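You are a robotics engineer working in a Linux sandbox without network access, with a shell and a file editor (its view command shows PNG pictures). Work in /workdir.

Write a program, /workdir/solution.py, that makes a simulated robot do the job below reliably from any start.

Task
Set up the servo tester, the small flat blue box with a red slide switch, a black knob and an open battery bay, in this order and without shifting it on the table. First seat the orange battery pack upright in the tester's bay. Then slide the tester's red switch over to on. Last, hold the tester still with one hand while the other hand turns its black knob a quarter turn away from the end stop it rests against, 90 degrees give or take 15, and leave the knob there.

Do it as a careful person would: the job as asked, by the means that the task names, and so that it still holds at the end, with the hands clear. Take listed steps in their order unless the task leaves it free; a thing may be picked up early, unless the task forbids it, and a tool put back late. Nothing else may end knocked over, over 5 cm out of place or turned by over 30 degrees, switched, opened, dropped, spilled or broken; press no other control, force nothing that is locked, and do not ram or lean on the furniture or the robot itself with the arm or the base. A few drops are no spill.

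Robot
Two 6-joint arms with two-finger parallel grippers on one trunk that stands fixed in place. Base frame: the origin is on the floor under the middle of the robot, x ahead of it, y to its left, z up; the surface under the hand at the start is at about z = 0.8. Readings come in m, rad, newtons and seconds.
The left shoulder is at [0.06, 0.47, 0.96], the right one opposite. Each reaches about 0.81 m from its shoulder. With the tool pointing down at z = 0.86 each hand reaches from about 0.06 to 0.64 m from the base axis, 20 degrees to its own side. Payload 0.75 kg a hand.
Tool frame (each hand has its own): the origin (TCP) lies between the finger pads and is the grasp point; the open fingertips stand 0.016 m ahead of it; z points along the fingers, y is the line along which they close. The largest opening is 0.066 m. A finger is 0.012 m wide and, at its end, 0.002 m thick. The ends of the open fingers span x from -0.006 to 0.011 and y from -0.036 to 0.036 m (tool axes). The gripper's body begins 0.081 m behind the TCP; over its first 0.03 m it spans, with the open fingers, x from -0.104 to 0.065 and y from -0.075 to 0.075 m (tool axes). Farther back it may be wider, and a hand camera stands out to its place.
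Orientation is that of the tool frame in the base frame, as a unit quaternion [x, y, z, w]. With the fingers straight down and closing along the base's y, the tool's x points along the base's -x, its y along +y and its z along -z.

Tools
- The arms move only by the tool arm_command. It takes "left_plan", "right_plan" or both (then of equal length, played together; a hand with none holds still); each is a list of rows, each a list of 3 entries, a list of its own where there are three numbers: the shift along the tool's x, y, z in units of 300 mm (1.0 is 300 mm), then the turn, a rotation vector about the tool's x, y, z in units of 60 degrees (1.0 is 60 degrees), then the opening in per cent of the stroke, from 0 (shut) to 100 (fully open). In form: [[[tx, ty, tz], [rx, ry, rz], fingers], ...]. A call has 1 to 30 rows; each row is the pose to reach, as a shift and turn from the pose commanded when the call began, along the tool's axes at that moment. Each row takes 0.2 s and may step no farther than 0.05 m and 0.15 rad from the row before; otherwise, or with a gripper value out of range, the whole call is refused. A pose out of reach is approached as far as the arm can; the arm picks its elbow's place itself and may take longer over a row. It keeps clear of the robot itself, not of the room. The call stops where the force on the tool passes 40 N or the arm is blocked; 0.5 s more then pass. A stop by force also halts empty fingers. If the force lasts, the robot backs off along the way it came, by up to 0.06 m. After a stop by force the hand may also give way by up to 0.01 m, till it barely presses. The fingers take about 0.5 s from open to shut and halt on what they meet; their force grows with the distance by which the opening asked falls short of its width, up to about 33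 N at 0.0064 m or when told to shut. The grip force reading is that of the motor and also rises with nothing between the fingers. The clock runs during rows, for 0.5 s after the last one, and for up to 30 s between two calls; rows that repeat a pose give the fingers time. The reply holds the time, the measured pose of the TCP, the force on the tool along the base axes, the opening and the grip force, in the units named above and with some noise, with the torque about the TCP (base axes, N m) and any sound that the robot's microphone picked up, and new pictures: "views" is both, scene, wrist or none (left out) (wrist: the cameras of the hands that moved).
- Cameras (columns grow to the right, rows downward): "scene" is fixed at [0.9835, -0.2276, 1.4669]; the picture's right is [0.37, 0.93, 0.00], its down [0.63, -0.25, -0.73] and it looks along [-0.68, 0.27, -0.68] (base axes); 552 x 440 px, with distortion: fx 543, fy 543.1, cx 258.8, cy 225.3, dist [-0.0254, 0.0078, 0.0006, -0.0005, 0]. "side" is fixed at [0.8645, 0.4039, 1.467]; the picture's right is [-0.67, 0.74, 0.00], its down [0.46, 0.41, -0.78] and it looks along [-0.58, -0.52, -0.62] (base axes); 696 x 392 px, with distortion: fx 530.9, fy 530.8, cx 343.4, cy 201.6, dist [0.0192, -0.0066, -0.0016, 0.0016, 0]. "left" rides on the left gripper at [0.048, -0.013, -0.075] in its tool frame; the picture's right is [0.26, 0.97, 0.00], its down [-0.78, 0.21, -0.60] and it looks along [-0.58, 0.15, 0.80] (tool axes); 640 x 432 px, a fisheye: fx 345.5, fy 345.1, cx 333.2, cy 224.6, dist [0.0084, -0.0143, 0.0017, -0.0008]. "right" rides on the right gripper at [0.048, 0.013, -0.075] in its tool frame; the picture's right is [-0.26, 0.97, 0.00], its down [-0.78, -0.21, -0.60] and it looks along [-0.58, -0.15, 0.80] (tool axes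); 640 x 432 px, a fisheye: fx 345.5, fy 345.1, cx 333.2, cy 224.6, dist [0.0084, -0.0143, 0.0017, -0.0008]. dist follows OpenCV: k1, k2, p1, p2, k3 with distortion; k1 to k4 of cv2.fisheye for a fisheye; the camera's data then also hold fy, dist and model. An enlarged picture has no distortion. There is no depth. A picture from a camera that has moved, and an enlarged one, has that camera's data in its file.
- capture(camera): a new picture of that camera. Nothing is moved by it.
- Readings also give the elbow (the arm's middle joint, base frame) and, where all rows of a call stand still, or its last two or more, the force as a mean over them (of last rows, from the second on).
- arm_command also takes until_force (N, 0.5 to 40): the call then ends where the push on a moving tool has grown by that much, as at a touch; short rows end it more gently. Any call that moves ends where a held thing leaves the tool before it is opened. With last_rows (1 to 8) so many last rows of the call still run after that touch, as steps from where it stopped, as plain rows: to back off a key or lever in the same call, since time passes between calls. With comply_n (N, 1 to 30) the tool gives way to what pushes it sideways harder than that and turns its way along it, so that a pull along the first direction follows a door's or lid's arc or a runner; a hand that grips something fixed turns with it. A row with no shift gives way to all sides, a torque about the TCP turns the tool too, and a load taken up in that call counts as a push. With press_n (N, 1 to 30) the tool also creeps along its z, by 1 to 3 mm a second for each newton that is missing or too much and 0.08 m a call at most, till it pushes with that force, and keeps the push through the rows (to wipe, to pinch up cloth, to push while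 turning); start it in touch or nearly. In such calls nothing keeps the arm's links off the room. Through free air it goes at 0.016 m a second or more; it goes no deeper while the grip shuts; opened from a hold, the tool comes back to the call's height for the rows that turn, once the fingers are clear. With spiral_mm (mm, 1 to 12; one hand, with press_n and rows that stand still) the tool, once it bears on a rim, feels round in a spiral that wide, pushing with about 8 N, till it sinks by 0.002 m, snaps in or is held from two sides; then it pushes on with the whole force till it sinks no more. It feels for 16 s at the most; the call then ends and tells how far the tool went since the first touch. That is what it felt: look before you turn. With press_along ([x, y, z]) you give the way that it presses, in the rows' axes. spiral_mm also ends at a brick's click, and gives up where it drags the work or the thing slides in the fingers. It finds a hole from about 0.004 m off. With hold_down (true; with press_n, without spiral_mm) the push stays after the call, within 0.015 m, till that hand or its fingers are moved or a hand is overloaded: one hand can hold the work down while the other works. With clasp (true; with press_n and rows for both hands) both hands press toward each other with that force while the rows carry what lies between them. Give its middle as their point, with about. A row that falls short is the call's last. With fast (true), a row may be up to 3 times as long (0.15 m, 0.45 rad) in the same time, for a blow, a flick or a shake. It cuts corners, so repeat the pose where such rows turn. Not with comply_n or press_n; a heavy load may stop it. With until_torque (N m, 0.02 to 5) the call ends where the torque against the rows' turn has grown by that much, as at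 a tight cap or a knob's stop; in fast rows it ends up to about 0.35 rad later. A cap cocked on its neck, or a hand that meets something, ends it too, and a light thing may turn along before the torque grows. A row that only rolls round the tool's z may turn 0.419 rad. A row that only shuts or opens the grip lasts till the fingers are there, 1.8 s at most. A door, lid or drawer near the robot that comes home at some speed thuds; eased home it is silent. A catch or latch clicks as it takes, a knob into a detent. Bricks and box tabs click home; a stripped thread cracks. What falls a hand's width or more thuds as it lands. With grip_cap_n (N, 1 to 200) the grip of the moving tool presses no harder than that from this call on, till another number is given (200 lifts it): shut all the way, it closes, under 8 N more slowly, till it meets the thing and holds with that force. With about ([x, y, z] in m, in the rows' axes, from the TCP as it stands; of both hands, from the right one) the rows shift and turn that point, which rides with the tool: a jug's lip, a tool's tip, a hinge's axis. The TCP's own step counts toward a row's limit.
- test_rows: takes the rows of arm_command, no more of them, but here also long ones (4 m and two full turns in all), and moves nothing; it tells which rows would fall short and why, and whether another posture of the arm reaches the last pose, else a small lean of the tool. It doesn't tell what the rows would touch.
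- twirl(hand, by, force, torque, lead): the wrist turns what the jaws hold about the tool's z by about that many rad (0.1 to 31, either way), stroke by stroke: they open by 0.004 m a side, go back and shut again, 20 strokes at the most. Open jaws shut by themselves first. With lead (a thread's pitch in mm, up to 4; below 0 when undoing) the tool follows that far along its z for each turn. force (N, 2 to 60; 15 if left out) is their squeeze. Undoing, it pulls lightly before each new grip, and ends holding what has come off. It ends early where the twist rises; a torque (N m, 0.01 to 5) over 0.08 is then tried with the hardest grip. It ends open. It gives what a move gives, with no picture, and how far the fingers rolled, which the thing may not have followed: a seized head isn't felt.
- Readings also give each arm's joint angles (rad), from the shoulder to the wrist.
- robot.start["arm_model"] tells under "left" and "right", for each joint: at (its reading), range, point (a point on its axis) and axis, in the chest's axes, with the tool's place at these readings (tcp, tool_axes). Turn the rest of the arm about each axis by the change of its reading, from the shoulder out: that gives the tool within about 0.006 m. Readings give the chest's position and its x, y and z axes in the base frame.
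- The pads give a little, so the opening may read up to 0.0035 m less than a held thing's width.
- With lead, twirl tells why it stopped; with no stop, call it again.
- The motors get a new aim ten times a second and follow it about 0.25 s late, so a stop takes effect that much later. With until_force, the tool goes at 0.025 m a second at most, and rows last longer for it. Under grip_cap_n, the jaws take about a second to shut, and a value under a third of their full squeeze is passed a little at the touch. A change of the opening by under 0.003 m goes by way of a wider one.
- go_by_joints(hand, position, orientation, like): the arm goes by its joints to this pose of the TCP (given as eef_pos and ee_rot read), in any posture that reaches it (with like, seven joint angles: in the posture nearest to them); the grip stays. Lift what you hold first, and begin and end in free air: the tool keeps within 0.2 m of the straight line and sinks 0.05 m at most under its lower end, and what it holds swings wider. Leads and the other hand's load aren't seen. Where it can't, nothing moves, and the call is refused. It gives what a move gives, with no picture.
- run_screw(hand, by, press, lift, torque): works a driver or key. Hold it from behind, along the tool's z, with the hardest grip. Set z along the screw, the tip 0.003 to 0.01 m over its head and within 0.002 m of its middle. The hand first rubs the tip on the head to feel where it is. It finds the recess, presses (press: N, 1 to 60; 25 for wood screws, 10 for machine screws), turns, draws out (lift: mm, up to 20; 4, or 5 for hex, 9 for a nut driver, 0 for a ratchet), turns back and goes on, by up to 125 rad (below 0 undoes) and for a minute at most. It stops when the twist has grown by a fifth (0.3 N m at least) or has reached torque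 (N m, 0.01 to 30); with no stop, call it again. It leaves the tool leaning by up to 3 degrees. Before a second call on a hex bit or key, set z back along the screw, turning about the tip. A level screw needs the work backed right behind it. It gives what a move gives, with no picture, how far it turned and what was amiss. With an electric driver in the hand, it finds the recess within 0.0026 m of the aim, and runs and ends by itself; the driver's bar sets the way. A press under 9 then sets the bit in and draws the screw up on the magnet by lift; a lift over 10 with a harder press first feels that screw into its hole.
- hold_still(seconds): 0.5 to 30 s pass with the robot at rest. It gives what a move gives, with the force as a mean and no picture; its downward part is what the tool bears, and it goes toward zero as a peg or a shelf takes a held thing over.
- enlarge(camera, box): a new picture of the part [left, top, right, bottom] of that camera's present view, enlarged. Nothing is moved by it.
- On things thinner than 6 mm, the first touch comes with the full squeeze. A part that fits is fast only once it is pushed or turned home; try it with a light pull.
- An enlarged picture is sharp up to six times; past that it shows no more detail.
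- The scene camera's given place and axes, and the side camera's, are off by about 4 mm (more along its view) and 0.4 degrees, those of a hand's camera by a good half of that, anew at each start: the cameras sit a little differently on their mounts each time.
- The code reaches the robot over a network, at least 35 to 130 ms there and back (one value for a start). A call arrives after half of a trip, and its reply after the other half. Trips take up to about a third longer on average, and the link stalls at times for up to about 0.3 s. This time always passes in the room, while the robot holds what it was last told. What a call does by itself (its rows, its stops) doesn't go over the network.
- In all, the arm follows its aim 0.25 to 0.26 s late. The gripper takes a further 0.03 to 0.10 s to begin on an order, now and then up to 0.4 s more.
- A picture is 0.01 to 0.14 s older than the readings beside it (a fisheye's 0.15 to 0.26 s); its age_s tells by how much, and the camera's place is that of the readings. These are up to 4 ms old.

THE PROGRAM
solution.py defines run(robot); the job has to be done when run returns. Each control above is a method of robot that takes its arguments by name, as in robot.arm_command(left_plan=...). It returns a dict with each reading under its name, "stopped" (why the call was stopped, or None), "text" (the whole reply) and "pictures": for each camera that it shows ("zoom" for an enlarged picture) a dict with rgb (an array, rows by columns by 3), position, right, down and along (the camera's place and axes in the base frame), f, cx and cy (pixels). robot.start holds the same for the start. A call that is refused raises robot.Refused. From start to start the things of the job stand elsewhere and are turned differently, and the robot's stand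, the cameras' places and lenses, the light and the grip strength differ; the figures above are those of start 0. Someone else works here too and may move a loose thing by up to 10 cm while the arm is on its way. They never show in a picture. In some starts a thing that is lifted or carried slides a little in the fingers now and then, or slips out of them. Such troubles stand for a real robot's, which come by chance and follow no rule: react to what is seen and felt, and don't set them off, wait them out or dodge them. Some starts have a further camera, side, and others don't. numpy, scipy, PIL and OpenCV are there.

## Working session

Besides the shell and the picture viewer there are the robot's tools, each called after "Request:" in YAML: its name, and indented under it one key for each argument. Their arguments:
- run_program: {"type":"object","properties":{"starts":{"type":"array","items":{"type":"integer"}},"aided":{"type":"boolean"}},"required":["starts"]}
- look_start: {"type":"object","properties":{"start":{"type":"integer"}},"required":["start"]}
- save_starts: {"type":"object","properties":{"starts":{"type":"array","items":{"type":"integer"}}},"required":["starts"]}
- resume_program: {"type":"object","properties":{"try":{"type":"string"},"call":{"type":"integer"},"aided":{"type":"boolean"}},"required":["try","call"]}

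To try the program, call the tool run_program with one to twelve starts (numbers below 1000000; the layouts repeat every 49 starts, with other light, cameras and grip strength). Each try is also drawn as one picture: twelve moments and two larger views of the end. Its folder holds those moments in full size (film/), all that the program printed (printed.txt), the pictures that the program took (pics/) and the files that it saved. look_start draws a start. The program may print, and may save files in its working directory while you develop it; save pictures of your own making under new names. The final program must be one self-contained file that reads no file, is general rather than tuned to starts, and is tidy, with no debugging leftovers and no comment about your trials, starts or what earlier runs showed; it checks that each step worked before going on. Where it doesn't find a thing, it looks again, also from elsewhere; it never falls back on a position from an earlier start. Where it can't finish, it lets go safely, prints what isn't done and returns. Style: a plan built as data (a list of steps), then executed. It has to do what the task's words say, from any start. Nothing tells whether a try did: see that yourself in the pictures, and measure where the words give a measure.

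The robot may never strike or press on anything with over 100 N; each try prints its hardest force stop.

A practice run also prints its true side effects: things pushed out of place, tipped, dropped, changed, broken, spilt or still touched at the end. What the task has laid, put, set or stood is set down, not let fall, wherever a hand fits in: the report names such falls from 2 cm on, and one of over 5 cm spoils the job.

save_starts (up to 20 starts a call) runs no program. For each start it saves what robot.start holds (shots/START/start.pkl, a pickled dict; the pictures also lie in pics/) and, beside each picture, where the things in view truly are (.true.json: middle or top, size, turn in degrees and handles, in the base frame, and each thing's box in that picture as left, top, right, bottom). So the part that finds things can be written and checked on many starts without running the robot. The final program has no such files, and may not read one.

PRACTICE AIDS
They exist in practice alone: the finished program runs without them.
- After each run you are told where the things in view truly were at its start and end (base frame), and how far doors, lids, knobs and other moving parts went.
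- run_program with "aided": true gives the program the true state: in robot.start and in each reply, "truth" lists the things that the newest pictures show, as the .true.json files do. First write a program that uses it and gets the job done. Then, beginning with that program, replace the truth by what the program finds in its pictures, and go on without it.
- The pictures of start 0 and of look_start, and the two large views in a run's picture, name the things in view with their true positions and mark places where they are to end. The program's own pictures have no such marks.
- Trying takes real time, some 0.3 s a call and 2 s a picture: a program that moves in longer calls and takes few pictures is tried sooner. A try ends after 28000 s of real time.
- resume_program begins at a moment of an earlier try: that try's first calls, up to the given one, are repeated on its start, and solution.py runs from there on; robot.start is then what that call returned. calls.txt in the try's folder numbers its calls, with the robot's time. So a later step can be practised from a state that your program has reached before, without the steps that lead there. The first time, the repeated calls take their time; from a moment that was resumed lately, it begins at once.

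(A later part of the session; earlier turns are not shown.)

```bash
cd /workdir/dev; cat job.py
```

```text
from bench import *
# ------------------------------------------------------------------ the job

QUARTER_TURN = rad(90)
HOLD_FORCE = 9


class Job:
    """The steps' actions and checks, and the way back to order after trouble."""

    def __init__(self, robot):
        readings, aims = dict(robot.start), {}
        self.arms = [Arm(robot, side, readings, aims) for side in ('left', 'right')]
        self.bench = Bench(robot, self.arms)
        self.troubles = Trouble, robot.Refused
        self.down = []              # the arms that work among the things, in the order that they came
        self.held = None            # how a hand holds the battery pack, with where it was taken from as its goal
        self.lost = False

    def perform(self, step):
        """Works at a step until its check passes. After trouble the hands withdraw and all is looked over anew."""
        for _ in range(step.tries):
            if not self.lost and step.done(self):
                break
            note('==', 'recover' if self.lost else step.name)  #DBG
            try:
                (Job.survey if self.lost else step.act)(self)
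                self.lost = False
            except self.troubles as trouble:
                print(f'While trying to {step.name}: {trouble}.')
                self.lost = True
                for arm in self.down:
                    arm.shunned.append(arm.pose[:3, :3])
            truth(self)  #DBG
        return not self.lost and step.done(self)

    # ---- coming and going

    def calibrate(self, arm, pose):
        """Has the hand sight the tester from the vantage of a pose or, failing that and given room, from overhead."""
        tester = self.bench.tester
        vantage = arm.vantage(pose, tester)
        for lookout in [vantage, arm.overhead(tester[:3, 3])] if self.down == [arm] else [vantage]:
            arm.travel(lookout)
            if self.bench.sight_tester(arm):
                return arm.reach(vantage)
        raise Trouble(f'the {arm.side} hand does not see the tester where it should')

    def enter(self, arm, pose, opening):
        """Brings the hand to just above a pose at the tester, calibrating it on the way."""
        self.down.append(arm)
        arm.grip = opening
        self.calibrate(arm, pose)
        arm.move(raised(pose, HOVER))
        self.bench.sight_tester(arm)

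    def descend(self, arm, pose):
        arm.move(raised(pose, 9 * MM), 2 * MM)
        arm.move(pose, 1.2 * MM)
        if arm.miss(pose) > 4 * MM:
            raise Trouble(f'the {arm.side} hand does not get down to its place')

    def leave(self, arm):
        """Lifts a hand off what it works at, back to its vantage. Only the battery pack stays held."""
        carrying = self.holding() is arm
        arm.ease()
        if not carrying and arm.opening > arm.grip + 5 * MM:
            arm.set_grip(arm.opening + 14 * MM)
        pose = arm.pose
        lifted = raised(pose, 32 * MM if carrying else HOVER)
        arm.follow(line(pose, lifted) + line(lifted, arm.vantage(pose, self.bench.tester)))
        self.down.remove(arm)

    def withdraw(self):
        """Parks both hands, the last to come first."""
        for arm in sorted(self.arms, key=lambda arm: -self.down.index(arm) if arm in self.down else -2):
            if arm in self.down:
                self.leave(arm)
            arm.park()

    def holding(self):
        """The arm that still holds the battery pack, if any."""
        if self.held and self.held.arm.opening < 12 * MM:
            self.held = None
        return self.held and self.held.arm

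    def look_over(self):
        self.withdraw()
        self.bench.review()
        if not self.bench.seated and not self.holding():
            self.bench.find_pack()

    def let_go(self):
        """Stands a held battery pack back where it came from, and clears the hands."""
        for act in (self.withdraw, lambda: self.holding() and self.put(self.held.goal, False), self.withdraw):
            try:
                act()
            except self.troubles as trouble:
                print(f'While letting go: {trouble}.')

    # ---- survey

    def survey(self):
        self.withdraw()
        for arm in self.arms:
            arm.forget()
        self.bench.find_tester()
        self.look_over()

    def surveyed(self):
        return self.bench.pack is not None

    # ---- battery pack

    def carry_pack(self):
        """Takes the battery pack to the bay, or else to a spot where it can be grasped better."""
        bench = self.bench
        in_hand = self.holding()
        move, to_seat = plan_carry(self.arms, bench.tester, bench.pack, bench.free_spots, self.held)
        arm = move.arm
        arm.grip = 0 if in_hand else STROKE
        self.down.append(arm)
        if to_seat:
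            self.calibrate(arm, raised(move.goal @ move.grasp, 0 if in_hand else -45 * MM))
        if not in_hand:
            self.pick(move)
        self.put(move.goal, to_seat)
        self.look_over()

    def pick(self, move):
        bench, arm, planned = self.bench, move.arm, self.bench.pack
        arm.travel(arm.vantage(planned @ move.grasp, planned))
        bench.sight_pack(arm, on_table(8 * MM, rad(10)))
        for back in (0.4, 0, 0):
            distance, angle = gap(planned, bench.pack)
            if distance > 30 * MM or angle > rad(15):
                raise Trouble('the battery pack is not where it was')
            grasp = bench.pack @ move.grasp
            if arm.miss(grasp) > 1.5 * MM:
                arm.move(blend(grasp, arm.vantage(grasp, bench.pack), back), 1.0 if back else 1.5 * MM)
                bench.sight_pack(arm, on_table(3 * MM, rad(5)))
        arm.set_grip(0)
        note('gripped', arm.opening, move.width, show(inv(bench.pack @ move.grasp) @ arm.pose))  #DBG
        if abs(arm.opening - move.width + 1.5 * MM) > 3.5 * MM:
            raise Trouble('the fingers did not close on the battery pack')
        self.held = Carry(arm, inv(bench.pack) @ arm.pose, move.width, bench.pack)

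    def check_grasp(self):
        """Measures anew how the battery pack sits in the hand."""
        arm = self.holding()
        if not arm:
            raise Trouble('the battery pack has slipped out of the fingers')
        self.bench.track_pack(arm, arm.pose @ inv(self.held.grasp))
        self.held = self.held._replace(grasp=inv(self.bench.pack) @ arm.pose)

    def put(self, goal, at_bay):
        bench, arm = self.bench, self.held.arm
        self.down = [arm]
        depth = BAY_RIM - BAY_FLOOR if at_bay else 0
        arm.travel(arm.drawn_in(raised(goal, depth + 22 * MM) @ self.held.grasp), self.holding)
        self.check_grasp()
        above = raised(goal, depth + 7 * MM)
        arm.move(raised(above, 7 * MM) @ self.held.grasp)
        for _ in range(4):
            arm.move(above @ self.held.grasp, (1 if at_bay else 3) * MM)
            self.check_grasp()
            foot = carry(inv(above) @ bench.pack, -UP * PACK[1, 2])
            note('off', show(inv(above) @ bench.pack), np.round(foot * 1e3, 1))  #DBG
            if not at_bay or norm(foot[:2]) < 1.2 * MM and gap(above, bench.pack)[1] < rad(2.5):
                break
        for height in (depth - 8 * MM, 2 * MM) if at_bay else (2 * MM,):
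            pose = raised(goal, height) @ self.held.grasp
            arm.follow(line(arm.pose, pose, 8 * MM), free=False)
            note('lowered', show(inv(pose) @ arm.pose), np.round((arm.pose - pose)[:3, 3] * 1e3, 1))  #DBG
            if (arm.pose - pose)[2, 3] > 5.5 * MM:
                raise Trouble('the battery pack does not go down')
        arm.press(5)
        note('pressed', show(inv(goal) @ arm.pose @ inv(self.held.grasp)))  #DBG
        arm.ease()
        self.held = None
        self.leave(arm)
        bench.seated = at_bay

    def pack_seated(self):
        return self.bench.seated

    # ---- switch

    def slide_switch(self):
        """Pushes the switch's cap along with a fingertip, a few millimetres at a time, until it is at its end."""
        bench, before = self.bench, self.bench.slid
        arm, opening, pose = plan_slide(self.arms, bench.tester, before)
        self.enter(arm, pose, opening)
        self.descend(arm, pose)
        way, ahead, clicked = bench.tester[:3, 0], 0.0, False
        for _ in range(10):
            step = np.clip(SWITCH_TRAVEL - bench.slid, 1.5 * MM, 4 * MM)
            arm.follow(line(arm.pose, moved(pose, way * (ahead + step))), free=False)
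            ahead = (arm.pose - pose)[:3, 3] @ way
            if clicked:
                bench.slid = SWITCH_TRAVEL
            elif 'click' in arm.heard:
                bench.slid, clicked = SWITCH_TRAVEL - MM, True
            bench.read_controls([arm.view(arm.snap(), bench.hands())])
            note('   pushed', np.round((arm.pose - pose)[:3, 3] @ bench.tester[:3, :3] * 1e3, 1))  #DBG
            if bench.slid > SWITCH_TRAVEL - 0.6 * MM or ahead > SWITCH_TRAVEL - before + 4 * PUSH_GAP:
                break
        arm.move(moved(arm.pose, -way * PUSH_GAP))
        self.leave(arm)
        self.look_over()

    def switched_on(self):
        return self.bench.slid > SWITCH_TRAVEL - 1.2 * MM

    # ---- knob

    def rest_of_turn(self):
        """The angle that the knob has yet to turn, counterclockwise from above."""
        bench = self.bench
        return bench.end_stop + np.sign(DIAL_MIDDLE - bench.end_stop) * QUARTER_TURN - bench.pointer

    def turn_knob(self):
        """One hand holds the tester down while the other turns the knob, in as many strokes as it takes."""
        bench = self.bench
        if bench.pointer is None:
            raise Trouble("the knob's pointer is not to be seen")
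        arm, start, stroke, holder, hold = plan_turn(self.arms, bench.tester, self.rest_of_turn())
        self.enter(holder, hold, 0)
        self.descend(holder, hold)
        holder.press(HOLD_FORCE)
        note('holding', show(inv(bench.tester) @ holder.pose), show(inv(bench.tester) @ hold))  #DBG
        self.check_hold(holder, hold)
        self.enter(arm, start, KNOB_OPENING)
        for _ in range(int(QUARTER_TURN / abs(stroke)) + 3):
            angle = np.clip(self.rest_of_turn(), -abs(stroke), abs(stroke))
            axis = carry(bench.tester, KNOB_GRIP)
            start = moved(start, (axis - carry(start, PAD)) * [1, 1, 0])
            self.descend(arm, start if angle * stroke > 0 else moved(start, spin=-UP * angle, pivot=axis))
            self.check_hold(holder, hold)
            self.twist(arm, axis, angle)
            lifted = raised(arm.pose, HOVER)
            arm.follow(line(arm.pose, lifted) + line(lifted, raised(start, HOVER)))
            bench.read_controls(bench.inspect() + bench.sight_tester(arm))
            note('turned', np.degrees(bench.end_stop - bench.pointer), 'holder', show(inv(hold) @ holder.pose))  #DBG
            truth(self)  #DBG
            if abs(self.rest_of_turn()) < rad(6):
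                break
        self.look_over()

    def check_hold(self, holder, hold):
        """Makes sure that the holding hand bears on the tester; a stop of either arm takes its push off."""
        if not holder.settled:
            holder.press(HOLD_FORCE)
        if (holder.pose - hold)[2, 3] < -SHORT - 4 * MM:
            raise Trouble('the holding hand has missed the tester')

    def twist(self, arm, axis, angle):
        """Grips the knob, turns it by the angle and lets go."""
        arm.set_grip(0, 12)
        note('knob gripped', arm.opening, np.round((carry(arm.pose, PAD) - axis) * 1e3, 1), 'bend %.2f' % arm.q[2])  #DBG
        if not 17 * MM < arm.opening < 28 * MM:
            raise Trouble('the fingers did not close on the knob')
        gripped = arm.pose
        arm.follow(swung(gripped, axis, angle, int(abs(angle) / rad(4)) + 2)[1:], free=False)
        self.bench.pointer += rotvec(arm.pose[:3, :3] @ gripped[:3, :3].T)[2]
        arm.set_grip(KNOB_OPENING)

    def knob_turned(self):
        return self.bench.pointer is not None and abs(self.rest_of_turn()) < rad(9)


Step = namedtuple('Step', 'name act done tries')

PLAN = [
    Step('find the tester and the battery pack', Job.survey, Job.surveyed, 3),
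    Step('seat the battery pack in the bay', Job.carry_pack, Job.pack_seated, 16),
    Step('slide the switch to on', Job.slide_switch, Job.switched_on, 7),
    Step('turn the knob a quarter turn while holding the tester', Job.turn_knob, Job.knob_turned, 7),
]


def run(robot):
    job = Job(robot)
    if not all(job.perform(step) for step in PLAN):
        job.let_go()
    undone = [step.name for step in PLAN if not step.done(job)]
    print('Not done: ' + '; '.join(undone) + '.' if undone else 'All steps are done.')
```

```bash
cd /workdir/dev; cat vision.py; cat devtail.py build.py ../p.sh ../s.sh
```

```text
from geom import *
# ------------------------------------------------------------------ the things' shapes
# Tester frame: origin on the table under its middle, x from OFF toward ON.
# Battery frame: origin in its middle, x along its width, z from its foot to its top.

PANEL, BAY_FLOOR, BAY_RIM = 18 * MM, 22 * MM, 44 * MM
CASE = block([0, 0, 10], [130, 90, 16])
BAY = block([-38, 22, 30.2], [46, 34, 28.4])
PLUG = block([0, 18, 26], [9, 6, 16])
SWITCH = block([-46, -24, 24.6], [12, 14, 13.2])
KNOB = block([34, -18, 26], [24.8, 24.8, 16])
DISPLAY = block([38, 26, 19.25], [36.2, 14.2, 0])
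OUTLINE = block([0, 0, 18], [126.65, 87.15, 0])
PACK = block([0, 0, 0], [34, 22, 72])
LABEL = block([0, 0, -14.3], [26, 22, 20.4])
POINTER = np.r_[KNOB.mean(0)[:2], 35.3 * MM]
DIAL_MIDDLE = rad(90)                       # direction of the knob's pointer midway between its end stops
SWITCH_TRAVEL = 12 * MM
RESTS = [(PACK[1, 2], np.eye(3)), (PACK[1, 1], turn([np.pi / 2, 0, 0])), (PACK[1, 0], turn([0, np.pi / 2, 0]))]
FINGER = np.array([[-1.3, 0, 16.3], [8.3, 0, 16.3], [8.3, 2.9, 16.3], [-16, 4, -25], [14.75, 15.8, -15]])


def is_blue(c):
    return c[..., 2] > 1.12 * c[..., 0] + 2


def is_orange(c):
    return (c[..., 1] < 0.68 * c[..., 0]) & (c[..., 2] < 0.58 * c[..., 1]) & (c[..., 0] > 45)


def is_red(c):
    return (c[..., 1] < 0.48 * c[..., 0]) & (c[..., 2] > 0.5 * c[..., 1]) & (c[..., 0] > 50)


def is_dark(c):
    return (c.max(axis=-1) < 66) & ~is_blue(c)


def is_pale(c):
    return (c[..., 1] > 0.88 * c[..., 0]) & (c[..., 1] > 85) & ~is_blue(c)


def is_table(c):
    return (c[..., 1] > 0.56 * c[..., 0]) & (c[..., 2] < 0.73 * c[..., 1]) & (c[..., 0] > 30)


# Kind of edge: a colour mix that falls across it, and tests for its inner and outer side.
EDGE_KINDS = {
    'case': ((-1.0, 0, 1.0), lambda a, b: (a[..., 2] > 0.85 * a[..., 0]) & is_table(b)),
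    'outline': ((0, 0.5, 0.5), lambda a, b: is_blue(a) & ~is_dark(b)),
    'display': ((0, 1.0, 0), lambda a, b: is_pale(a) & (b[..., 1] < 0.75 * a[..., 1])),
    'switch': ((1.0, -0.5, -0.5), lambda a, b: is_red(a) & ~is_red(b) & ~is_dark(b)),
    'knob': ((1.0, 0, -1.0), lambda a, b: ~is_blue(a) & (a[..., 0] < 130) & is_blue(b)),
    'finger': ((-0.5, -0.5, 0), lambda a, b: (a[..., 0] < 110) & (b.max(axis=-1) > 1.5 * a.max(axis=-1))),
    'pack': ((1.0, -1.33, 0), lambda a, b: is_orange(a) & ~is_orange(b) & ~is_dark(b)),
}
LEAST_DETAIL = {'outline': 1.5, 'display': 0.4}     # pixels per millimetre that it takes to make out the finer kinds


def box_edges(box, radius, spacing=3 * MM):
    """Rows of point, tangent and the two face normals along the edges of a rounded box."""
    core = box + np.outer([1, -1], [radius] * 3)
    rows = []
    for i, j, k in ((0, 1, 2), (1, 2, 0), (2, 0, 1)):
        count = max(3, int((core[1, i] - core[0, i]) / spacing))
        for s, a, b in itertools.product((np.arange(count) + 1) / (count + 1), (0, 1), (0, 1)):
            point = np.empty(3)
            point[[i, j, k]] = core[0, i] + s * (core[1, i] - core[0, i]), core[a, j], core[b, k]
            rows.append([point, np.eye(3)[i], np.eye(3)[j] * (2 * a - 1), np.eye(3)[k] * (2 * b - 1)])
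    return np.array(rows)


def box_outline(box, radius):
    """A function that gives the rounded box's contour as seen from an eye point."""
    P, T, A, B = box_edges(box, radius).transpose(1, 0, 2)

    def contour(eye):
        sight = eye - P
        seen = ((A * sight).sum(1) - radius) * ((B * sight).sum(1) - radius) < 0
        out = unit(np.cross(T, sight))
        out *= np.sign((out * (A + B)).sum(1))[:, None]
        return (P + radius * out)[seen], T[seen], out[seen]
    return contour


def decal_outline(box, trim, spacing):
    """The same for a rectangle that lies flat on the tester, less its corners."""
    rows = []
    for i, side in itertools.product((0, 1), (0, 1)):
        for s in np.linspace(box[0, i] + trim, box[1, i] - trim, int((box[1, i] - box[0, i]) / spacing)):
            point = box[side].copy()
            point[i] = s
            rows.append([point, np.eye(3)[i], np.eye(3)[1 - i] * (2 * side - 1)])
    return lambda eye: np.array(rows).transpose(1, 0, 2)


def label_outline(box):
    """The same for the upper and lower border of the battery's label, on the wide face that is turned to the eye."""
    def contour(eye):
        rows = np.array([[(x, box[int(eye[1] > 0), 1], box[end, 2]), (1, 0, 0), UP * (1 - 2 * end)]
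                         for x in np.linspace(*box[:, 0], 8) for end in (0, 1)])
        facing = unit(eye - rows[:, 0])[:, 1] * np.sign(eye[1])
        return rows[facing > 0.3].transpose(1, 0, 2)
    return contour


def knob_outline(box, taper=1.6 * MM):
    """The same for the knob: the far rim of its top, the near rim of its foot and its flanks."""
    middle, radius = box.mean(0), (box[1, 0] - box[0, 0]) / 2
    angle = np.linspace(0, 2 * np.pi, 28, endpoint=False)
    out = np.c_[np.cos(angle), np.sin(angle), 0 * angle]

    def contour(eye):
        toward = unit((eye - middle) * [1, 1, 0])
        facing = out @ toward
        top = middle + out * (radius - taper) + UP * (box[1, 2] - middle[2])
        foot = middle + out * radius + UP * (box[0, 2] - middle[2])
        far, near = facing < -0.3, facing > 0.3
        parts = [(top[far], np.cross(UP, out[far]), out[far]), (foot[near], np.cross(UP, out[near]), out[near])]
        for side in (np.cross(UP, toward), np.cross(toward, UP)):
            s = np.linspace(-0.35, 0.35, 4)[:, None]
            flank = middle + side * (radius - taper * (s + 0.5)) + UP * s * (box[1, 2] - box[0, 2])
            parts.append((flank, np.tile(UP, (4, 1)), np.tile(side, (4, 1))))
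        return [np.vstack(column) for column in zip(*parts)]
    return contour


def finger_outline(opening):
    """The same for the edges of both fingertips that a hand's own camera sees, in the tool frame."""
    rows = []
    for side in (-1, 1):
        far, near, outer, far_root, outer_root = (FINGER * MM + [0, opening / 2, 0]) * [1, side, 1]
        for a, b, count, out in ((far, near, 8, UP), (far, far_root, 14, [0, -side, 0]), (outer, outer_root, 14, UP)):
            rows += [[a + s * (b - a), unit(b - a), out] for s in np.linspace(0.12, 0.88, count)]
    return lambda eye: np.array(rows, float).transpose(1, 0, 2)


def blocked(points, eye, box):
    """Whether the lines from the points to the eye pass through the box."""
    ray = eye - points
    ray[np.abs(ray) < 1e-9] = 1e-9
    ends = (box[:, None, :] - points) / ray
    enter, leave = ends.min(0).max(1), ends.max(0).min(1)
    return (leave > np.maximum(enter, 0)) & (enter < 1)


def spread(shift, spin):
    """Covariance of a pose from its standard deviations along and about the base axes."""
    return np.diag(np.maximum(np.r_[np.broadcast_to(shift, 3), np.broadcast_to(spin, 3)], 1e-6) ** 2)


def on_table(shift, spin):
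    return spread([shift, shift, 0], [0, 0, spin])


class Node:
    """A pose to be fitted, with what was believed of it beforehand and how firmly."""

    def __init__(self, pose, doubt, pivot=None):
        self.pose, self.prior = pose.copy(), pose.copy()
        self.doubt = self.prior_doubt = doubt
        self.pivot = np.zeros(3) if pivot is None else carry(inv(pose), pivot)

    def drift(self):
        return np.r_[carry(self.pose, self.pivot) - carry(self.prior, self.pivot),
                     rotvec(self.pose[:3, :3] @ self.prior[:3, :3].T)]


class Body(Node):
    """A thing as parts: (kind of edge, contour function, solid box or None)."""

    def __init__(self, parts, pose, doubt=spread(0, 0)):
        super().__init__(pose, doubt)
        self.parts = parts


def tester_parts():
    return [('case', box_outline(CASE, 2.1 * MM), CASE), ('case', box_outline(BAY, 2.5 * MM), BAY),
            ('outline', decal_outline(OUTLINE, 5 * MM, 3 * MM), None),
            ('display', decal_outline(DISPLAY, 2 * MM, 2 * MM), None),
            ('knob', knob_outline(KNOB), KNOB), (None, None, PLUG)]


TESTER_PARTS = tester_parts()
SWITCH_PARTS = [('switch', box_outline(SWITCH, 2.4 * MM), SWITCH)]
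PACK_PARTS = [('pack', box_outline(PACK, 1.5 * MM), PACK), ('pack', label_outline(LABEL), PACK)]


# ------------------------------------------------------------------ pictures

def camera_pose(picture):
    U, _, V = np.linalg.svd(np.column_stack([picture[k] for k in ('right', 'down', 'along')]))
    return frame(picture['position'], U @ V)


def balanced(rgb):
    """The picture with its colour cast evened out, going by the table top that fills much of it."""
    rgb = rgb.astype(np.float32)
    sample = rgb[::6, ::6].reshape(-1, 3)
    sample = sample[is_table(sample) & (sample[:, 0] > 120) & (sample[:, 1] > 0.66 * sample[:, 0])]
    if len(sample) > 200:
        rgb[..., 1] *= np.clip(0.77 / np.median(sample[:, 1] / sample[:, 0]), 0.9, 1.08)
    return rgb


class View(Node):
    """A picture with its lens, the pose of its camera and the spheres (x, y, z, radius) that stand in its way."""

    def __init__(self, picture, pose, doubt=spread(0, 0), pivot=None, blinds=np.zeros((0, 4))):
        super().__init__(pose, doubt, pivot)
        self.picture = picture
        self.rgb = balanced(picture['rgb'])
        blinds = np.c_[carry(inv(pose), blinds[:, :3]), blinds[:, 3]]
        self.blinds = blinds[norm(blinds[:, :3], axis=1) > blinds[:, 3] + 5 * MM]

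    def project(self, points):
        pic = self.picture
        x, y, z = np.moveaxis(carry(inv(self.pose), points), -1, 0)
        k = pic.get('dist', np.zeros(5))
        if pic.get('model') == 'fisheye':
            r = np.hypot(x, y) + 1e-12
            a = np.minimum(np.arctan2(r, z), 1.4)
            scale = a * (1 + k[0] * a ** 2 + k[1] * a ** 4 + k[2] * a ** 6 + k[3] * a ** 8) / r
            u, v = x * scale, y * scale
        else:
            x, y = x / np.maximum(z, 1e-3), y / np.maximum(z, 1e-3)
            r2 = np.minimum(x * x + y * y, 2.0)
            scale = 1 + k[0] * r2 + k[1] * r2 ** 2
            u = x * scale + 2 * k[2] * x * y + k[3] * (r2 + 2 * x * x)
            v = y * scale + 2 * k[3] * x * y + k[2] * (r2 + 2 * y * y)
        return np.stack([pic['cx'] + pic['f'] * u, pic['cy'] + pic.get('fy', pic['f']) * v], -1)

    def meet(self, pixel, height):
        """Where the ray through a pixel meets a level plane (lens distortion left out)."""
        pic = self.picture
        xy = (np.asarray(pixel) - [pic['cx'], pic['cy']]) / pic['f']
        depth = norm(xy) / np.tan(norm(xy) + 1e-9) if pic.get('model') == 'fisheye' else 1.0
        ray = self.pose[:3, :3] @ np.r_[xy, depth]
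        return self.pose[:3, 3] + ray * (height - self.pose[2, 3]) / min(ray[2], -1e-3)

    def inside(self, pixels, margin=0):
        height, width = self.rgb.shape[:2]
        return ((pixels >= margin) & (pixels <= np.array([width, height]) - 1 - margin)).all(-1)

    def colours(self, pixels):
        grid = pixels.astype(np.float32)
        return cv2.remap(self.rgb, grid[..., 0], grid[..., 1], cv2.INTER_LINEAR, borderMode=cv2.BORDER_REPLICATE)

    def hidden(self, points, bodies, skip=None):
        rays, centres = carry(inv(self.pose), points), self.blinds[:, :3]
        along = np.clip(unit(rays) @ centres.T, 0, norm(rays, axis=1)[:, None])
        result = ((centres ** 2).sum(1) - along ** 2 < self.blinds[:, 3] ** 2).any(1)
        for body in bodies:
            back = inv(body.pose)
            for _, _, solid in body.parts:
                if solid is not None and solid is not skip:
                    result |= blocked(carry(back, points), carry(back, self.pose[:3, 3]), solid)
        return result


def find_edges(view, body, bodies, reach):
    """Looks across each visible piece of the body's contour, `reach` metres each way, for its edge.

    Gives the pieces' points, the picture normals, the edges' pixels and the pieces looked at."""
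    eye = view.pose[:3, 3]
    found, looked = [], 0
    for kind, contour, solid in body.parts:
        if kind is None or kind == 'outline' and reach > 1.6 * MM:
            continue
        P, T, out = contour(carry(inv(body.pose), eye))
        world = carry(body.pose, P)
        pixel = view.project(world)
        normal = unit(view.project(carry(body.pose, P + T * MM)) - pixel) @ [[0, 1], [-1, 0]]
        across = ((view.project(carry(body.pose, P + out * MM)) - pixel) * normal).sum(1)
        keep = view.inside(pixel, 4) & (world[:, 2] > TABLE - 0.01) & (np.abs(across) >= LEAST_DETAIL.get(kind, 0))
        backdrop = eye + (world - eye) * ((eye[2] - TABLE) / (eye[2] - world[:, 2:]))
        keep &= ~view.hidden(backdrop if kind == 'case' else world + UP * 0.3 * MM, bodies, solid)
        if not keep.any():
            continue
        P, world, pixel, normal = P[keep], world[keep], pixel[keep], (normal * np.sign(across)[:, None])[keep]
        scale = view.picture['f'] / norm(world - eye, axis=1).mean()
        span, side = int(np.clip(reach * scale, 2, 45)), int(np.clip(0.8 * MM * scale, 3, 4))
        steps = np.arange(-span - side, span + side + 1)
        rays = pixel[:, None] + steps[:, None] * normal[:, None]
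        sideways = (normal @ [[0, 1], [-1, 0]])[:, None]
        colour = np.mean([view.colours(rays + k * sideways) for k in (-1.5, 0, 1.5)], 0)
        mix, test = EDGE_KINDS[kind]
        level = colour @ np.array(mix, np.float32)
        if kind == 'outline':
            strength = level - np.maximum(np.roll(level, 2, 1), np.roll(level, -2, 1))
            shape = level
        else:
            strength = shape = np.roll(level, 1, 1) - np.roll(level, -1, 1)
        good = (shape >= np.roll(shape, 1, 1)) & (shape > np.roll(shape, -1, 1)) & (strength > 8)
        good &= test(np.roll(colour, side, 1), np.roll(colour, -side, 1))
        good &= (np.abs(steps) <= span) & view.inside(rays, side)
        merit = np.where(good, strength / (1 + (2 * steps / span) ** 2), 0)
        row = np.flatnonzero(merit.max(1) > 0)
        at = merit.argmax(1)[row]
        before, peak, after = (shape[row, at + k] for k in (-1, 0, 1))
        offset = steps[at] + 0.5 * (before - after) / (before - 2 * peak + after - 1e-6)
        edge = pixel[row] + offset[:, None] * normal[row]
        found.append(np.c_[P[row], normal[row], edge])
        looked += len(P)
    return (np.vstack(found) if found else np.zeros((0, 7))), looked


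def fit(views, bodies, reach):
    """Moves cameras and things, within their priors, until the contours lie on the pictures' edges.

    Gives for each view and body the number of edge pieces that agree and the number looked at."""
    nodes = views + bodies
    stages = [r for r in (16 * MM, 10 * MM, 6 * MM, 4 * MM, 2.5 * MM) if r <= reach] + [1.5 * MM, 1.2 * MM]
    tally = np.zeros((len(views), len(bodies), 2), int)
    for stage in stages:
        pairs = [(i, j, *find_edges(view, body, bodies, stage))
                 for i, view in enumerate(views) for j, body in enumerate(bodies)]
        for softness in (1.0, 0.5, 0.25, 0.25):
            H = block_diag(*[inv(node.prior_doubt) for node in nodes])
            g = H @ np.concatenate([node.drift() for node in nodes])
            for i, j, edges, looked in pairs:
                view, body = views[i], bodies[j]
                tally[i, j] = 0, looked
                if not len(edges):
                    continue
                world, normal = carry(body.pose, edges[:, :3]), edges[:, 3:5]
                pixels = view.project(world + np.vstack([np.zeros(3), np.eye(3)])[:, None] * 1e-5)
                miss = ((pixels[0] - edges[:, 5:]) * normal).sum(1)
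                slope = ((pixels[1:] - pixels[0]) * normal).sum(2).T / 1e-5
                scale = view.picture['f'] / norm(world - view.pose[:3, 3], axis=1)
                noise = np.hypot(0.5, 0.25 * MM * scale)
                weight = (1 + (miss / np.maximum(softness * stage * scale, noise)) ** 2) ** -2 / (2 * noise) ** 2
                J = np.zeros((len(edges), len(nodes), 6))
                for index, node, sign in ((i, view, -1), (len(views) + j, body, 1)):
                    J[:, index] = sign * np.c_[slope, np.cross(world - carry(node.pose, node.pivot), slope)]
                J = J.reshape(len(edges), -1)
                H += J.T @ (J * weight[:, None])
                g += J.T @ (miss * weight)
                tally[i, j, 0] = (np.abs(miss) < 1.5 * noise).sum()
            for node, step in zip(nodes, -np.linalg.solve(H, g).reshape(-1, 6)):
                node.pose = moved(node.pose, step[:3], step[3:], carry(node.pose, node.pivot))
    doubt = inv(H)
    for k, node in enumerate(nodes):
        node.doubt = doubt[6 * k:6 * k + 6, 6 * k:6 * k + 6]
    return tally


def search(view, parts, poses, span):
    """The pose, among these and their level shifts up to span, whose contours best match the colours."""
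    line = np.arange(-span, span + MM, 3 * MM)
    shifts = np.array([(x, y, 0) for x in line for y in line])
    best = 0.0, None
    for pose in poses:
        body, score = Body(parts, pose), []
        for kind, contour, solid in parts:
            if kind in (None, 'outline'):
                continue
            P, _, out = contour(carry(inv(pose), view.pose[:3, 3]))
            keep = np.flatnonzero(~view.hidden(carry(pose, P + UP * MM), [body], solid))
            keep = keep[::max(1, len(keep) // 24)]
            if len(keep):
                inner, outer = (view.colours(view.project(carry(pose, (P + k * out)[keep]) + shifts[:, None]))
                                for k in (-3.5 * MM, 3.5 * MM))
                score.append(EDGE_KINDS[kind][1](inner, outer).mean(1))
        score = np.mean(score or [[0.0]], 0)
        if score.max() > best[0]:
            best = score.max(), moved(pose, shifts[score > score.max() - 1e-6].mean(0))
    return best


def blobs(view, mask, height, least, most):
    """Places on the work area of the mask's patches that are from least to most square metres large."""
    mask = cv2.morphologyEx(mask.astype(np.uint8), cv2.MORPH_OPEN, np.ones((3, 3), np.uint8))
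    _, _, stats, centres = cv2.connectedComponentsWithStats(mask)
    places = []
    for k in np.argsort(-stats[1:, cv2.CC_STAT_AREA])[:25] + 1:
        place = view.meet(centres[k], height)
        area = stats[k, cv2.CC_STAT_AREA] * (norm(place - view.pose[:3, 3]) / view.picture['f']) ** 2
        if least < area < most and 0.18 < place[0] < 0.76 and abs(place[1]) < 0.48:
            places.append(place)
    return places[:4]


def quality(tally):
    """Share of the edge pieces looked at that agree; it is low where only a few were in view."""
    agree, looked = tally.reshape(-1, 2).sum(0)
    return agree / (looked + 20)


def spot_tester(view):
    """The likeliest rough pose of the tester in one picture, or None."""
    options = [search(view, TESTER_PARTS + SWITCH_PARTS, [flat(x, y, rad(yaw)) for yaw in range(0, 360, 6)], 18 * MM)
               for x, y, _ in blobs(view, is_blue(view.rgb), TABLE + PANEL, 2e-3, 25e-3)]
    return max([(0.25, None)] + options, key=lambda option: option[0])[1]


def fit_resting_pack(view, place, others):
    """Quality and pose of the battery, standing or lying, that best explains an orange patch at the place."""
    eye = view.pose[:3, 3]
    options = [(0.0, None)]
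    for height, R in RESTS:
        middle = eye + (place - eye) * (TABLE + height - eye[2]) / (place[2] - eye[2])
        for yaws in np.split(np.arange(0, 180, 10), 3):
            rough = search(view, PACK_PARTS[:1], [frame(middle, turn(UP * rad(yaw)) @ R) for yaw in yaws], 21 * MM)[1]
            if rough is not None:
                pack = Body(PACK_PARTS[:1], rough, on_table(10 * MM, rad(20)))
                options.append((quality(fit([view], [pack] + others, 6 * MM)[:, 0]), pack.pose))
    return max(options, key=lambda option: option[0])


def foot_down(views, pack):
    """The battery's pose, turned end over end if its white label shows that its foot is at the other end."""
    patch = np.array([(x, 11, z) for x in np.linspace(-11, 11, 8) for z in np.linspace(6, 22, 8)]) * MM
    evidence = 0.0
    for view, side in itertools.product(views, (1, -1)):
        facing = side * unit(carry(inv(pack), view.pose[:3, 3]) - [0, side * PACK[1, 1], 0])[1]
        top, foot = (is_orange(view.colours(view.project(carry(pack, patch * [1, side, end]))[None])).mean()
                     for end in (1, -1))
        evidence += max(facing, 0) * (top - foot)
    return pack if evidence >= 0 else pack @ frame(R=turn([0, np.pi, 0]))


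def switch_in(views, tester, others):
    """How far the switch has slid from off; None if it is not in view."""
    options = [(5, None)]
    for slid in np.linspace(0, SWITCH_TRAVEL, 4):
        switch = Body(SWITCH_PARTS, tester @ frame([slid, 0, 0]), on_table(2 * MM, 0))
        agree = fit(views, [switch] + others, 4 * MM)[:, 0, 0].sum()
        if tester[:3, 0] @ switch.doubt[:3, :3] @ tester[:3, 0] < (0.7 * MM) ** 2:
            options.append((agree, np.clip((inv(tester) @ switch.pose)[0, 3], 0, SWITCH_TRAVEL)))
    return max(options, key=lambda option: option[0])[1]


def pointer_in(view, tester):
    """Direction, on the tester's panel, of the white line on the knob; None if it is not in view."""
    along, across = np.linspace(3.5, 8.5, 11) * MM, np.linspace(-2.5, 2.5, 21) * MM
    strip = np.array([[(r, w, 0) for w in across] for r in along])
    angles = rad(np.arange(0, 360, 3))
    points = carry(tester, POINTER + np.array([strip @ turn(UP * angle).T for angle in angles]))
    pixels = view.project(points)
    level = view.colours(pixels.reshape(len(angles), -1, 2)).min(-1).reshape(points.shape[:3])
    k = np.percentile(level[:, :, 9:12].mean(2), 20, axis=1).argmax()
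    weight = np.maximum(level[k] - (level[k].max() + np.median(level)) / 2, 0)
    if weight.max(1).min() < 10 or not view.inside(pixels[k]).all():
        return None
    return wrap(angles[k] + np.arctan(np.polyfit(along, weight @ across / weight.sum(1), 1)[0]))


# ---- development only
import pickle, traceback, time
KEPT, BLINDS = [], []
NOTES = open('notes.txt', 'w')


def note(*a):
    print(*a, file=NOTES, flush=True)


_print = print


def print(*a, **k):
    _print(*a, **k)
    if 'file' not in k: note(*a)


np.set_printoptions(linewidth=220, suppress=True)


def show(T):
    return '[%s | %s]' % (' '.join('%.1f' % v for v in T[:3, 3] * 1e3), ' '.join('%.1f' % v for v in np.degrees(rotvec(T[:3, :3]))))


def keep(tag, views, bodies):
    KEPT.append((tag, [(v.picture, v.pose.copy()) for v in views], [(b.parts[0][0], b.pose.copy()) for b in bodies]))
    BLINDS.append([v.blinds for v in views])


def truth(job):
    r = job.bench.robot.last_truth
    if r is None:
        return
    note('   TRUTH', '; '.join('%s %s' % (t['name'][-7:], t['now'] if 'now' in t else (t['centre'], t['yaw'], t['tilt'])) for t in r if 'now' in t and 'tester' in t['name'] or t['name'] in ('battery pack', 'servo tester')))


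class Recorder:
    def __init__(self, robot):
        self.robot, self.start, self.Refused, self.log = robot, robot.start, robot.Refused, []
        self.last_truth = robot.start.get('truth')

    def __getattr__(self, name):
        def call(**kw):
            r = getattr(self.robot, name)(**kw)
            self.log.append((name, kw, r))
            if r.get('truth') and r.get('pictures'): self.last_truth = r['truth']
            extra = [l for l in r['text'].split('\n') if not l.startswith(('left', 'right', 'chest', 'clock')) and 'times;' not in l and 'stops so far' not in l]
            if extra and name != 'capture':
                note('   TEXT', extra)
            return r
        return call


plain_run = run


def run(robot):
    rec = Recorder(robot)
    try:
        plain_run(rec)
    except Exception:
        print(traceback.format_exc())
    finally:
        print('calls', len(rec.log), 'pictures', sum(len(r.get('pictures', {})) for _, _, r in rec.log), 'clock', max([r.get('clock', 0) for _, _, r in rec.log] + [0]))
        pickle.dump(dict(start=robot.start, log=rec.log, kept=KEPT, blinds=BLINDS), open('log.pkl', 'wb'))
import sys,re
dev='dev' in sys.argv
parts=[]
for m in('geom','vision','arm','plan','bench','job'):
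    L=open(f'/workdir/dev/{m}.py').read().split('\n')
    if m!='geom': L=L[1:]
    if not dev: L=[l for l in L if not l.endswith('#DBG')]
    parts.append('\n'.join(L).strip('\n'))
s='\n\n\n'.join(parts)+'\n'
if dev: s+=open('/workdir/dev/devtail.py').read()
for a in sys.argv[2:]: s+='\n'+open('/workdir/dev/'+a).read()
open('/workdir/solution.py','w').write(s)
compile(s,'s','exec'); print(len(s.split('\n')),'lines')
#!/bin/bash
# print a run's log without the per-move lines
for r in "$@"; do for d in /workdir/runs/$r*; do echo "######## $d"; grep -v "^ *[0-9.]* [lr] n" $d/notes.txt | cut -c1-220; done; done
#!/bin/bash
# short summary of runs
for r in "$@"; do for d in /workdir/runs/$r*; do echo "######## $(basename $d)"; grep -E "^== rec|While|cost|!!|Trace|Error|done|^calls|^turned" $d/notes.txt | cut -c1-150; grep TRUTH $d/notes.txt | sed -n '1p;$p' | cut -c9-170; done; done
```

```bash
cd /workdir; ./p.sh 026_start2026 | cut -c1-220 | head -120
```

```text
######## /workdir/runs/026_start2026
== find the tester and the battery pack
tester in scene 0.87 [541.5 -171.7 800.0 | 0.0 -0.0 0.6]
tester in side 0.82 [535.3 -176.0 800.0 | 0.0 0.0 0.6]
inspect [[324, 352], [302, 347]] [-0.0 -0.0 -0.0 | 0.0 0.0 -0.0]
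seated? [[0, 56], [0, 56]] [0.0 0.0 -0.0 | 0.0 0.0 0.0]
controls 0.0 [160.1 160.2]
pack in scene 0.65 [346.3 122.7 836.0 | -0.0 0.0 97.8]
   TRUTH ry pack ([0.344, 0.122, 0.836], 100.0, 0);  switch 0.0;  tester ([0.535, -0.175, 0.822], 0.0, 0); er knob -70.0
== seat the battery pack in the bay
carry cost 1.4 r tilt36 bank -0 bend0.73 lift1.09 > r tilt36 bank  0 bend1.42 lift0.67 width 0.022000000000000002 seat
sight right ['0.72', '0.73'] [182 230] [ 0.9  6.1  2.6  1.7 -0.8 -0.7] surprise 1 sd [0.4 0.7 0.6] pack [-0.0 -0.0 -0.0 | 0.0 -0.0 0.0]
sight right ['0.55', '0.76'] [74 78] [-0.3 -0.4 -1.2 -0.5  0.4 -0.2] surprise 1 sd [3.  1.4 0.7] pack [4.1 0.8 0.0 | -0.0 0.0 2.8]
sight right ['0.80', '0.79'] [77 78] [-0.2  0.3  0.2  0.   0.2  0.1] surprise 0 sd [2.1 1.4 0.4] pack [-0.7 0.2 -0.0 | -0.0 0.0 0.0]
sight right ['0.71', '0.71'] [67 75] [-0.2 -0.2 -0.9  0.1  0.   0. ] surprise 2 sd [1.8 1.4 0.3] pack [-0.3 0.1 0.0 | -0.0 -0.0 -0.2]
gripped 0.0214 0.022000000000000002 [0.9 -0.9 1.0 | -0.1 -0.3 -0.0]
   TEXT ['stopped in row 11 (right hand): the held thing left the tool; the commanded pose is now the measured one']
   !! right stopped in row 11 (right hand): the held thing left the tool; the commanded pose is now the measured one []
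While trying to seat the battery pack in the bay: the battery pack has slipped out of the fingers.
   TRUTH ry pack ([0.344, 0.122, 0.836], 100.0, 0);  switch 0.0;  tester ([0.535, -0.175, 0.822], 0.0, 0); er knob -70.0
== recover
tester in scene 0.87 [538.1 -174.4 800.0 | 0.0 -0.0 0.6]
tester in side 0.82 [538.8 -175.3 800.0 | 0.0 0.0 0.6]
inspect [[324, 352], [301, 347]] [-0.0 -0.0 -0.0 | 0.0 0.0 -0.0]
seated? [[0, 56], [0, 56]] [0.0 0.0 0.0 | -0.0 -0.0 0.0]
controls 0.0 [160.2 160.3]
pack in scene 0.63 [341.4 120.3 836.0 | -0.0 0.0 95.3]
   TRUTH ry pack ([0.339, 0.121, 0.836], 98.0, 0);  switch 0.0;  tester ([0.535, -0.175, 0.822], 0.0, 0); er knob -70.0
== seat the battery pack in the bay
carry cost 1.4 r tilt36 bank  0 bend0.84 lift1.04 > r tilt36 bank -0 bend1.45 lift0.66 width 0.022000000000000002 seat
sight right ['0.74', '0.67'] [149 204] [-0.3  4.9  3.1  1.3 -0.3 -0.9] surprise 1 sd [1.2 1.6 1.2] pack [-0.0 -0.0 -0.0 | 0.0 -0.0 0.0]
sight right ['0.80', '0.80'] [78 78] [ 0.8 -0.7 -1.2 -0.3 -0.1 -0.4] surprise 0 sd [3.2 2.  0.9] pack [5.5 1.1 0.0 | -0.0 -0.0 3.1]
sight right ['0.80', '0.80'] [78 78] [-0.7  0.6 -0.4 -0.2  0.   0.2] surprise 0 sd [2.1 1.7 0.6] pack [-1.2 -0.2 0.0 | -0.0 -0.0 0.2]
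sight right ['0.60', '0.60'] [31 32] [-0.4  0.3 -0.7 -0.1 -0.1  0.1] surprise 1 sd [1.8 1.6 0.5] pack [-1.0 -0.4 0.0 | 0.0 -0.0 0.8]
gripped 0.0211 0.022000000000000002 [1.0 -1.0 0.5 | -0.5 -0.1 0.6]
track [154, 155, 153, 152, 79, 152] [[36, 45], [64, 79], [55, 77]] tester [[181, 202], [273, 305], [208, 243]] [1.8 0.3 1.0 | 0.7 -4.5 0.2] sd [0.1 0.1 0.2 0.3 0.2 0.5] view [-0.  -0.9  0.2  0.4 -0.5  0.1]
track [146, 127, 144, 147, 129, 148] [[36, 45], [65, 80], [47, 76]] tester [[184, 198], [283, 311], [216, 256]] [0.4 -0.4 0.0 | 0.1 -0.1 -0.0] sd [0.1 0.1 0.2 0.3 0.3 0.5] view [ 0.2 -0.4 -0.  -0.   0.  -0.1]
off [0.2 -0.3 -0.8 | 0.1 -0.1 -0.1] [  0.3  -0.2 -36.8]
lowered [0.2 -0.5 0.5 | 0.1 -0.0 0.0] [ 0.5  0.5 -0.3]
lowered [-0.0 0.0 0.8 | -0.1 -0.1 -0.0] [ 0.4 -0.1 -0.7]
   press right lead [-0. 20. 12. 12.  5. -0.] e [  1. -12.  -5.  -8.  -6.   4.] [0.0, 1.4, 11.3]
pressed [0.2 0.6 0.1 | 0.1 0.2 -0.1]
inspect [[295, 328], [290, 335]] [0.0 -0.0 -0.0 | 0.0 0.0 0.0]
seated? [[52, 56], [54, 56]] [-0.7 0.9 0.1 | -0.1 0.5 -0.7]
controls 0.0 [160.1 160.3]
   TRUTH ry pack ([0.496, -0.152, 0.858], 0.0, 0);  switch 0.0;  tester ([0.535, -0.175, 0.822], 0.0, 0); er knob -70.0
== slide the switch to on
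slide cost 0.1 r tilt12 bank  6 bend1.42 lift0.71 0 z [ 0.18  0.11 -0.98] tips [[-61.0, -22.0, 24.0], [-61.0, -22.0, 24.0]] room 10
sight right ['0.82', '0.82'] [139 150] [ 0.9 -0.7 -0.3  0.  -0.6 -0.3] surprise 4 sd [0.5 0.4 0.4] pack [0.0 0.0 0.0 | -0.0 0.0 0.0]
sight right ['0.79', '0.79'] [84 86] [-0.1 -0.3 -0.2 -0.  -0.   0. ] surprise 0 sd [0.3 0.3 0.4] pack [0.0 0.0 0.0 | -0.0 0.0 0.0]
controls None []
   pushed [3.5 1.  0.8]
controls None []
   pushed [7.9 0.9 1. ]
controls None []
   pushed [11.3  0.9  0.7]
   TEXT ['heard: click']
controls None []
   pushed [14.9  0.7  0.7]
controls None []
   pushed [16.2  1.3  0.9]
inspect [[287, 321], [293, 335]] [1.0 0.4 -0.0 | 0.0 0.0 0.5]
seated? [[48, 56], [45, 62]] [-0.8 0.9 0.1 | -0.0 0.3 -0.9]
controls 12.0 [159.6 160.2]
   TRUTH ry pack ([0.497, -0.152, 0.858], 0.0, 0);  switch 0.012;  tester ([0.536, -0.175, 0.822], 1.0, 0); er knob -70.0
== turn the knob a quarter turn while holding the tester
turn cost 4.5 r tilt11 bank  8 bend0.74 lift1.07 -90 hold l tilt60 bank 59 bend0.71 lift1.22 [-59.  34.  50.]
sight left ['0.04', '0.03'] [  6 178] [-2.8  0.3 -1.   0.4 -0.3 -0.4] surprise 0 sd [2.5 5.  3.9] pack [0.0 0.0 -0.0 | -0.0 0.0 -0.0]
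inspect [[289, 328], [290, 335]] [-0.0 0.0 -0.0 | 0.0 0.0 -0.0]
sight left ['0.00', '0.00'] [0 0] [0. 0. 0. 0. 0. 0.] surprise 0 sd [12.3 12.2 15. ] pack [0.0 0.0 0.0 | -0.0 -0.0 -0.0]
inspect [[289, 328], [290, 335]] [0.0 0.0 -0.0 | -0.0 0.0 -0.0]
While trying to turn the knob a quarter turn while holding the tester: the left hand does not see the tester where it should.
   TRUTH ry pack ([0.497, -0.152, 0.858], 0.0, 0);  switch 0.012;  tester ([0.536, -0.175, 0.822], 1.0, 0); er knob -70.0
== recover
tester in scene 0.77 [539.2 -174.5 800.0 | 0.0 -0.0 1.1]
tester in side 0.80 [539.4 -175.7 800.0 | 0.0 -0.0 1.1]
inspect [[290, 328], [290, 335]] [-0.0 -0.0 0.0 | 0.0 -0.0 0.0]
seated? [[47, 56], [46, 62]] [-0.9 0.9 0.3 | -0.1 0.4 -0.9]
controls 12.0 [159.7 160.1]
   TRUTH ry pack ([0.497, -0.152, 0.858], 0.0, 0);  switch 0.012;  tester ([0.536, -0.175, 0.822], 1.0, 0); er knob -70.0
== turn the knob a quarter turn while holding the tester
turn cost 4.5 r tilt11 bank  8 bend0.75 lift1.07 -90 hold l tilt60 bank 59 bend0.71 lift1.22 [-59.  34.  50.]
sight left ['0.02', '0.03'] [  5 178] [-2.9 -1.7 -2.8  0.7 -0.4 -0.9] surprise 0 sd [2.5 5.3 4. ] pack [0.0 0.0 -0.0 | 0.0 0.0 -0.0]
inspect [[290, 328], [289, 335]] [-0.0 -0.0 0.0 | 0.0 -0.0 0.0]
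sight left ['0.00', '0.00'] [0 0] [0. 0. 0. 0. 0. 0.] surprise 0 sd [12.4 12.2 14.9] pack [0.0 0.0 0.0 | -0.0 0.0 0.0]
inspect [[289, 328], [290, 335]] [0.0 0.0 0.0 | 0.0 -0.0 -0.0]
While trying to turn the knob a quarter turn while holding the tester: the left hand does not see the tester where it should.
   TRUTH ry pack ([0.497, -0.152, 0.858], 0.0, 0);  switch 0.012;  tester ([0.536, -0.175, 0.822], 1.0, 0); er knob -70.0
== recover
tester in scene 0.77 [539.1 -175.2 800.0 | -0.0 0.0 1.1]
tester in side 0.78 [539.2 -176.0 800.0 | 0.0 -0.0 1.1]
inspect [[288, 328], [289, 335]] [0.0 -0.0 0.0 | 0.0 -0.0 0.0]
seated? [[43, 56], [52, 56]] [-0.9 0.9 0.3 | -0.2 0.4 -1.0]
controls 12.0 [159.7 160.1]
   TRUTH ry pack ([0.497, -0.152, 0.858], 0.0, 0);  switch 0.012;  tester ([0.536, -0.175, 0.822], 1.0, 0); er knob -70.0
== turn the knob a quarter turn while holding the tester
turn cost 4.5 r tilt11 bank  8 bend0.75 lift1.06 -90 hold l tilt60 bank 59 bend0.71 lift1.22 [-59.  34.  50.]
sight left ['0.03', '0.04'] [  7 179] [-0.8  0.4 -1.8  0.1  0.2  0. ] surprise 0 sd [6.9 7.4 4.5] pack [0.0 0.0 0.0 | 0.0 0.0 0.0]
inspect [[289, 328], [290, 335]] [0.0 -0.0 0.0 | 0.0 -0.0 0.0]
sight left ['0.00', '0.00'] [0 0] [0. 0. 0. 0. 0. 0.] surprise 0 sd [12.4 12.2 14.9] pack [0.0 0.0 0.0 | -0.0 0.0 -0.0]
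inspect [[290, 328], [290, 335]] [-0.0 0.0 0.0 | 0.0 -0.0 -0.0]
While trying to turn the knob a quarter turn while holding the tester: the left hand does not see the tester where it should.
   TRUTH ry pack ([0.497, -0.152, 0.858], 0.0, 0);  switch 0.012;  tester ([0.536, -0.175, 0.822], 1.0, 0); er knob -70.0
== recover
tester in scene 0.77 [539.0 -175.6 800.0 | -0.0 0.0 1.1]
tester in side 0.79 [539.2 -176.0 800.0 | 0.0 0.0 1.1]
inspect [[288, 328], [289, 335]] [0.0 -0.0 0.0 | -0.0 -0.0 0.0]
seated? [[42, 56], [52, 56]] [-0.9 1.0 0.3 | -0.2 0.3 -0.9]
controls 12.0 [159.7 160. ]
   TRUTH ry pack ([0.497, -0.152, 0.858], 0.0, 0);  switch 0.012;  tester ([0.536, -0.175, 0.822], 1.0, 0); er knob -70.0
== turn the knob a quarter turn while holding the tester
turn cost 4.5 r tilt11 bank  8 bend0.75 lift1.06 -90 hold l tilt60 bank 59 bend0.70 lift1.22 [-59.  34.  50.]
sight left ['0.05', '0.06'] [ 11 179] [-1.4  2.4 -1.2 -0.9  1.3  1. ] surprise 1 sd [2.5 5.  3.8] pack [0.0 0.0 0.0 | 0.0 -0.0 0.0]
inspect [[289, 328], [290, 335]] [0.0 0.0 0.0 | -0.0 -0.0 -0.0]
sight left ['0.00', '0.00'] [0 0] [0. 0. 0. 0. 0. 0.] surprise 0 sd [12.4 12.2 14.9] pack [0.0 0.0 0.0 | -0.0 0.0 -0.0]
inspect [[290, 328], [290, 335]] [0.0 0.0 0.0 | -0.0 -0.0 0.0]
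While trying to turn the knob a quarter turn while holding the tester: the left hand does not see the tester where it should.
   TRUTH ry pack ([0.497, -0.152, 0.858], 0.0, 0);  switch 0.012;  tester ([0.536, -0.175, 0.822], 1.0, 0); er knob -70.0
Not done: turn the knob a quarter turn while holding the tester.
calls 162 pictures 83 clock 281.2
```

```bash
cd /workdir/dev; cat v1.py; python3 v1.py 026_start2026 18 19
```

```text
from dbg import *
import vision as V
from bench import *
def load(run): 
    return pickle.load(open(glob.glob(f'../runs/{run}*/log.pkl')[0],'rb'))
PARTS={'case':TESTER_PARTS,'switch':SWITCH_PARTS,'pack':PACK_PARTS}
def kept(D):
    for k,(tag,views,bodies) in enumerate(D['kept']):
        yield k,tag,[View(p,T) for p,T in views],[Body(PARTS[n],T) for n,T in bodies if n]
if __name__=='__main__':
    D=load(sys.argv[1]); want=[int(a) for a in sys.argv[2:]]; ims=[]
    for k,tag,views,bodies in kept(D):
        print(k,tag,len(views),end='; ')
        if k in want: ims+=[draw(V,v,bodies) for v in views]
    if ims: tile(ims,3 if len(ims)>4 else 2)
0 review 2; 1 found 1; 2 sight 1; 3 sight 1; 4 sight 1; 5 sight 1; 6 review 2; 7 found 1; 8 sight 1; 9 sight 1; 10 sight 1; 11 sight 1; 12 track 3; 13 track 3; 14 review 2; 15 sight 1; 16 sight 1; 17 review 2; 18 sight 1; 19 sight 1; 20 review 2; 21 sight 1; 22 sight 1; 23 review 2; 24 sight 1; 25 sight 1; 26 review 2; 27 sight 1; 28 sight 1; 
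```

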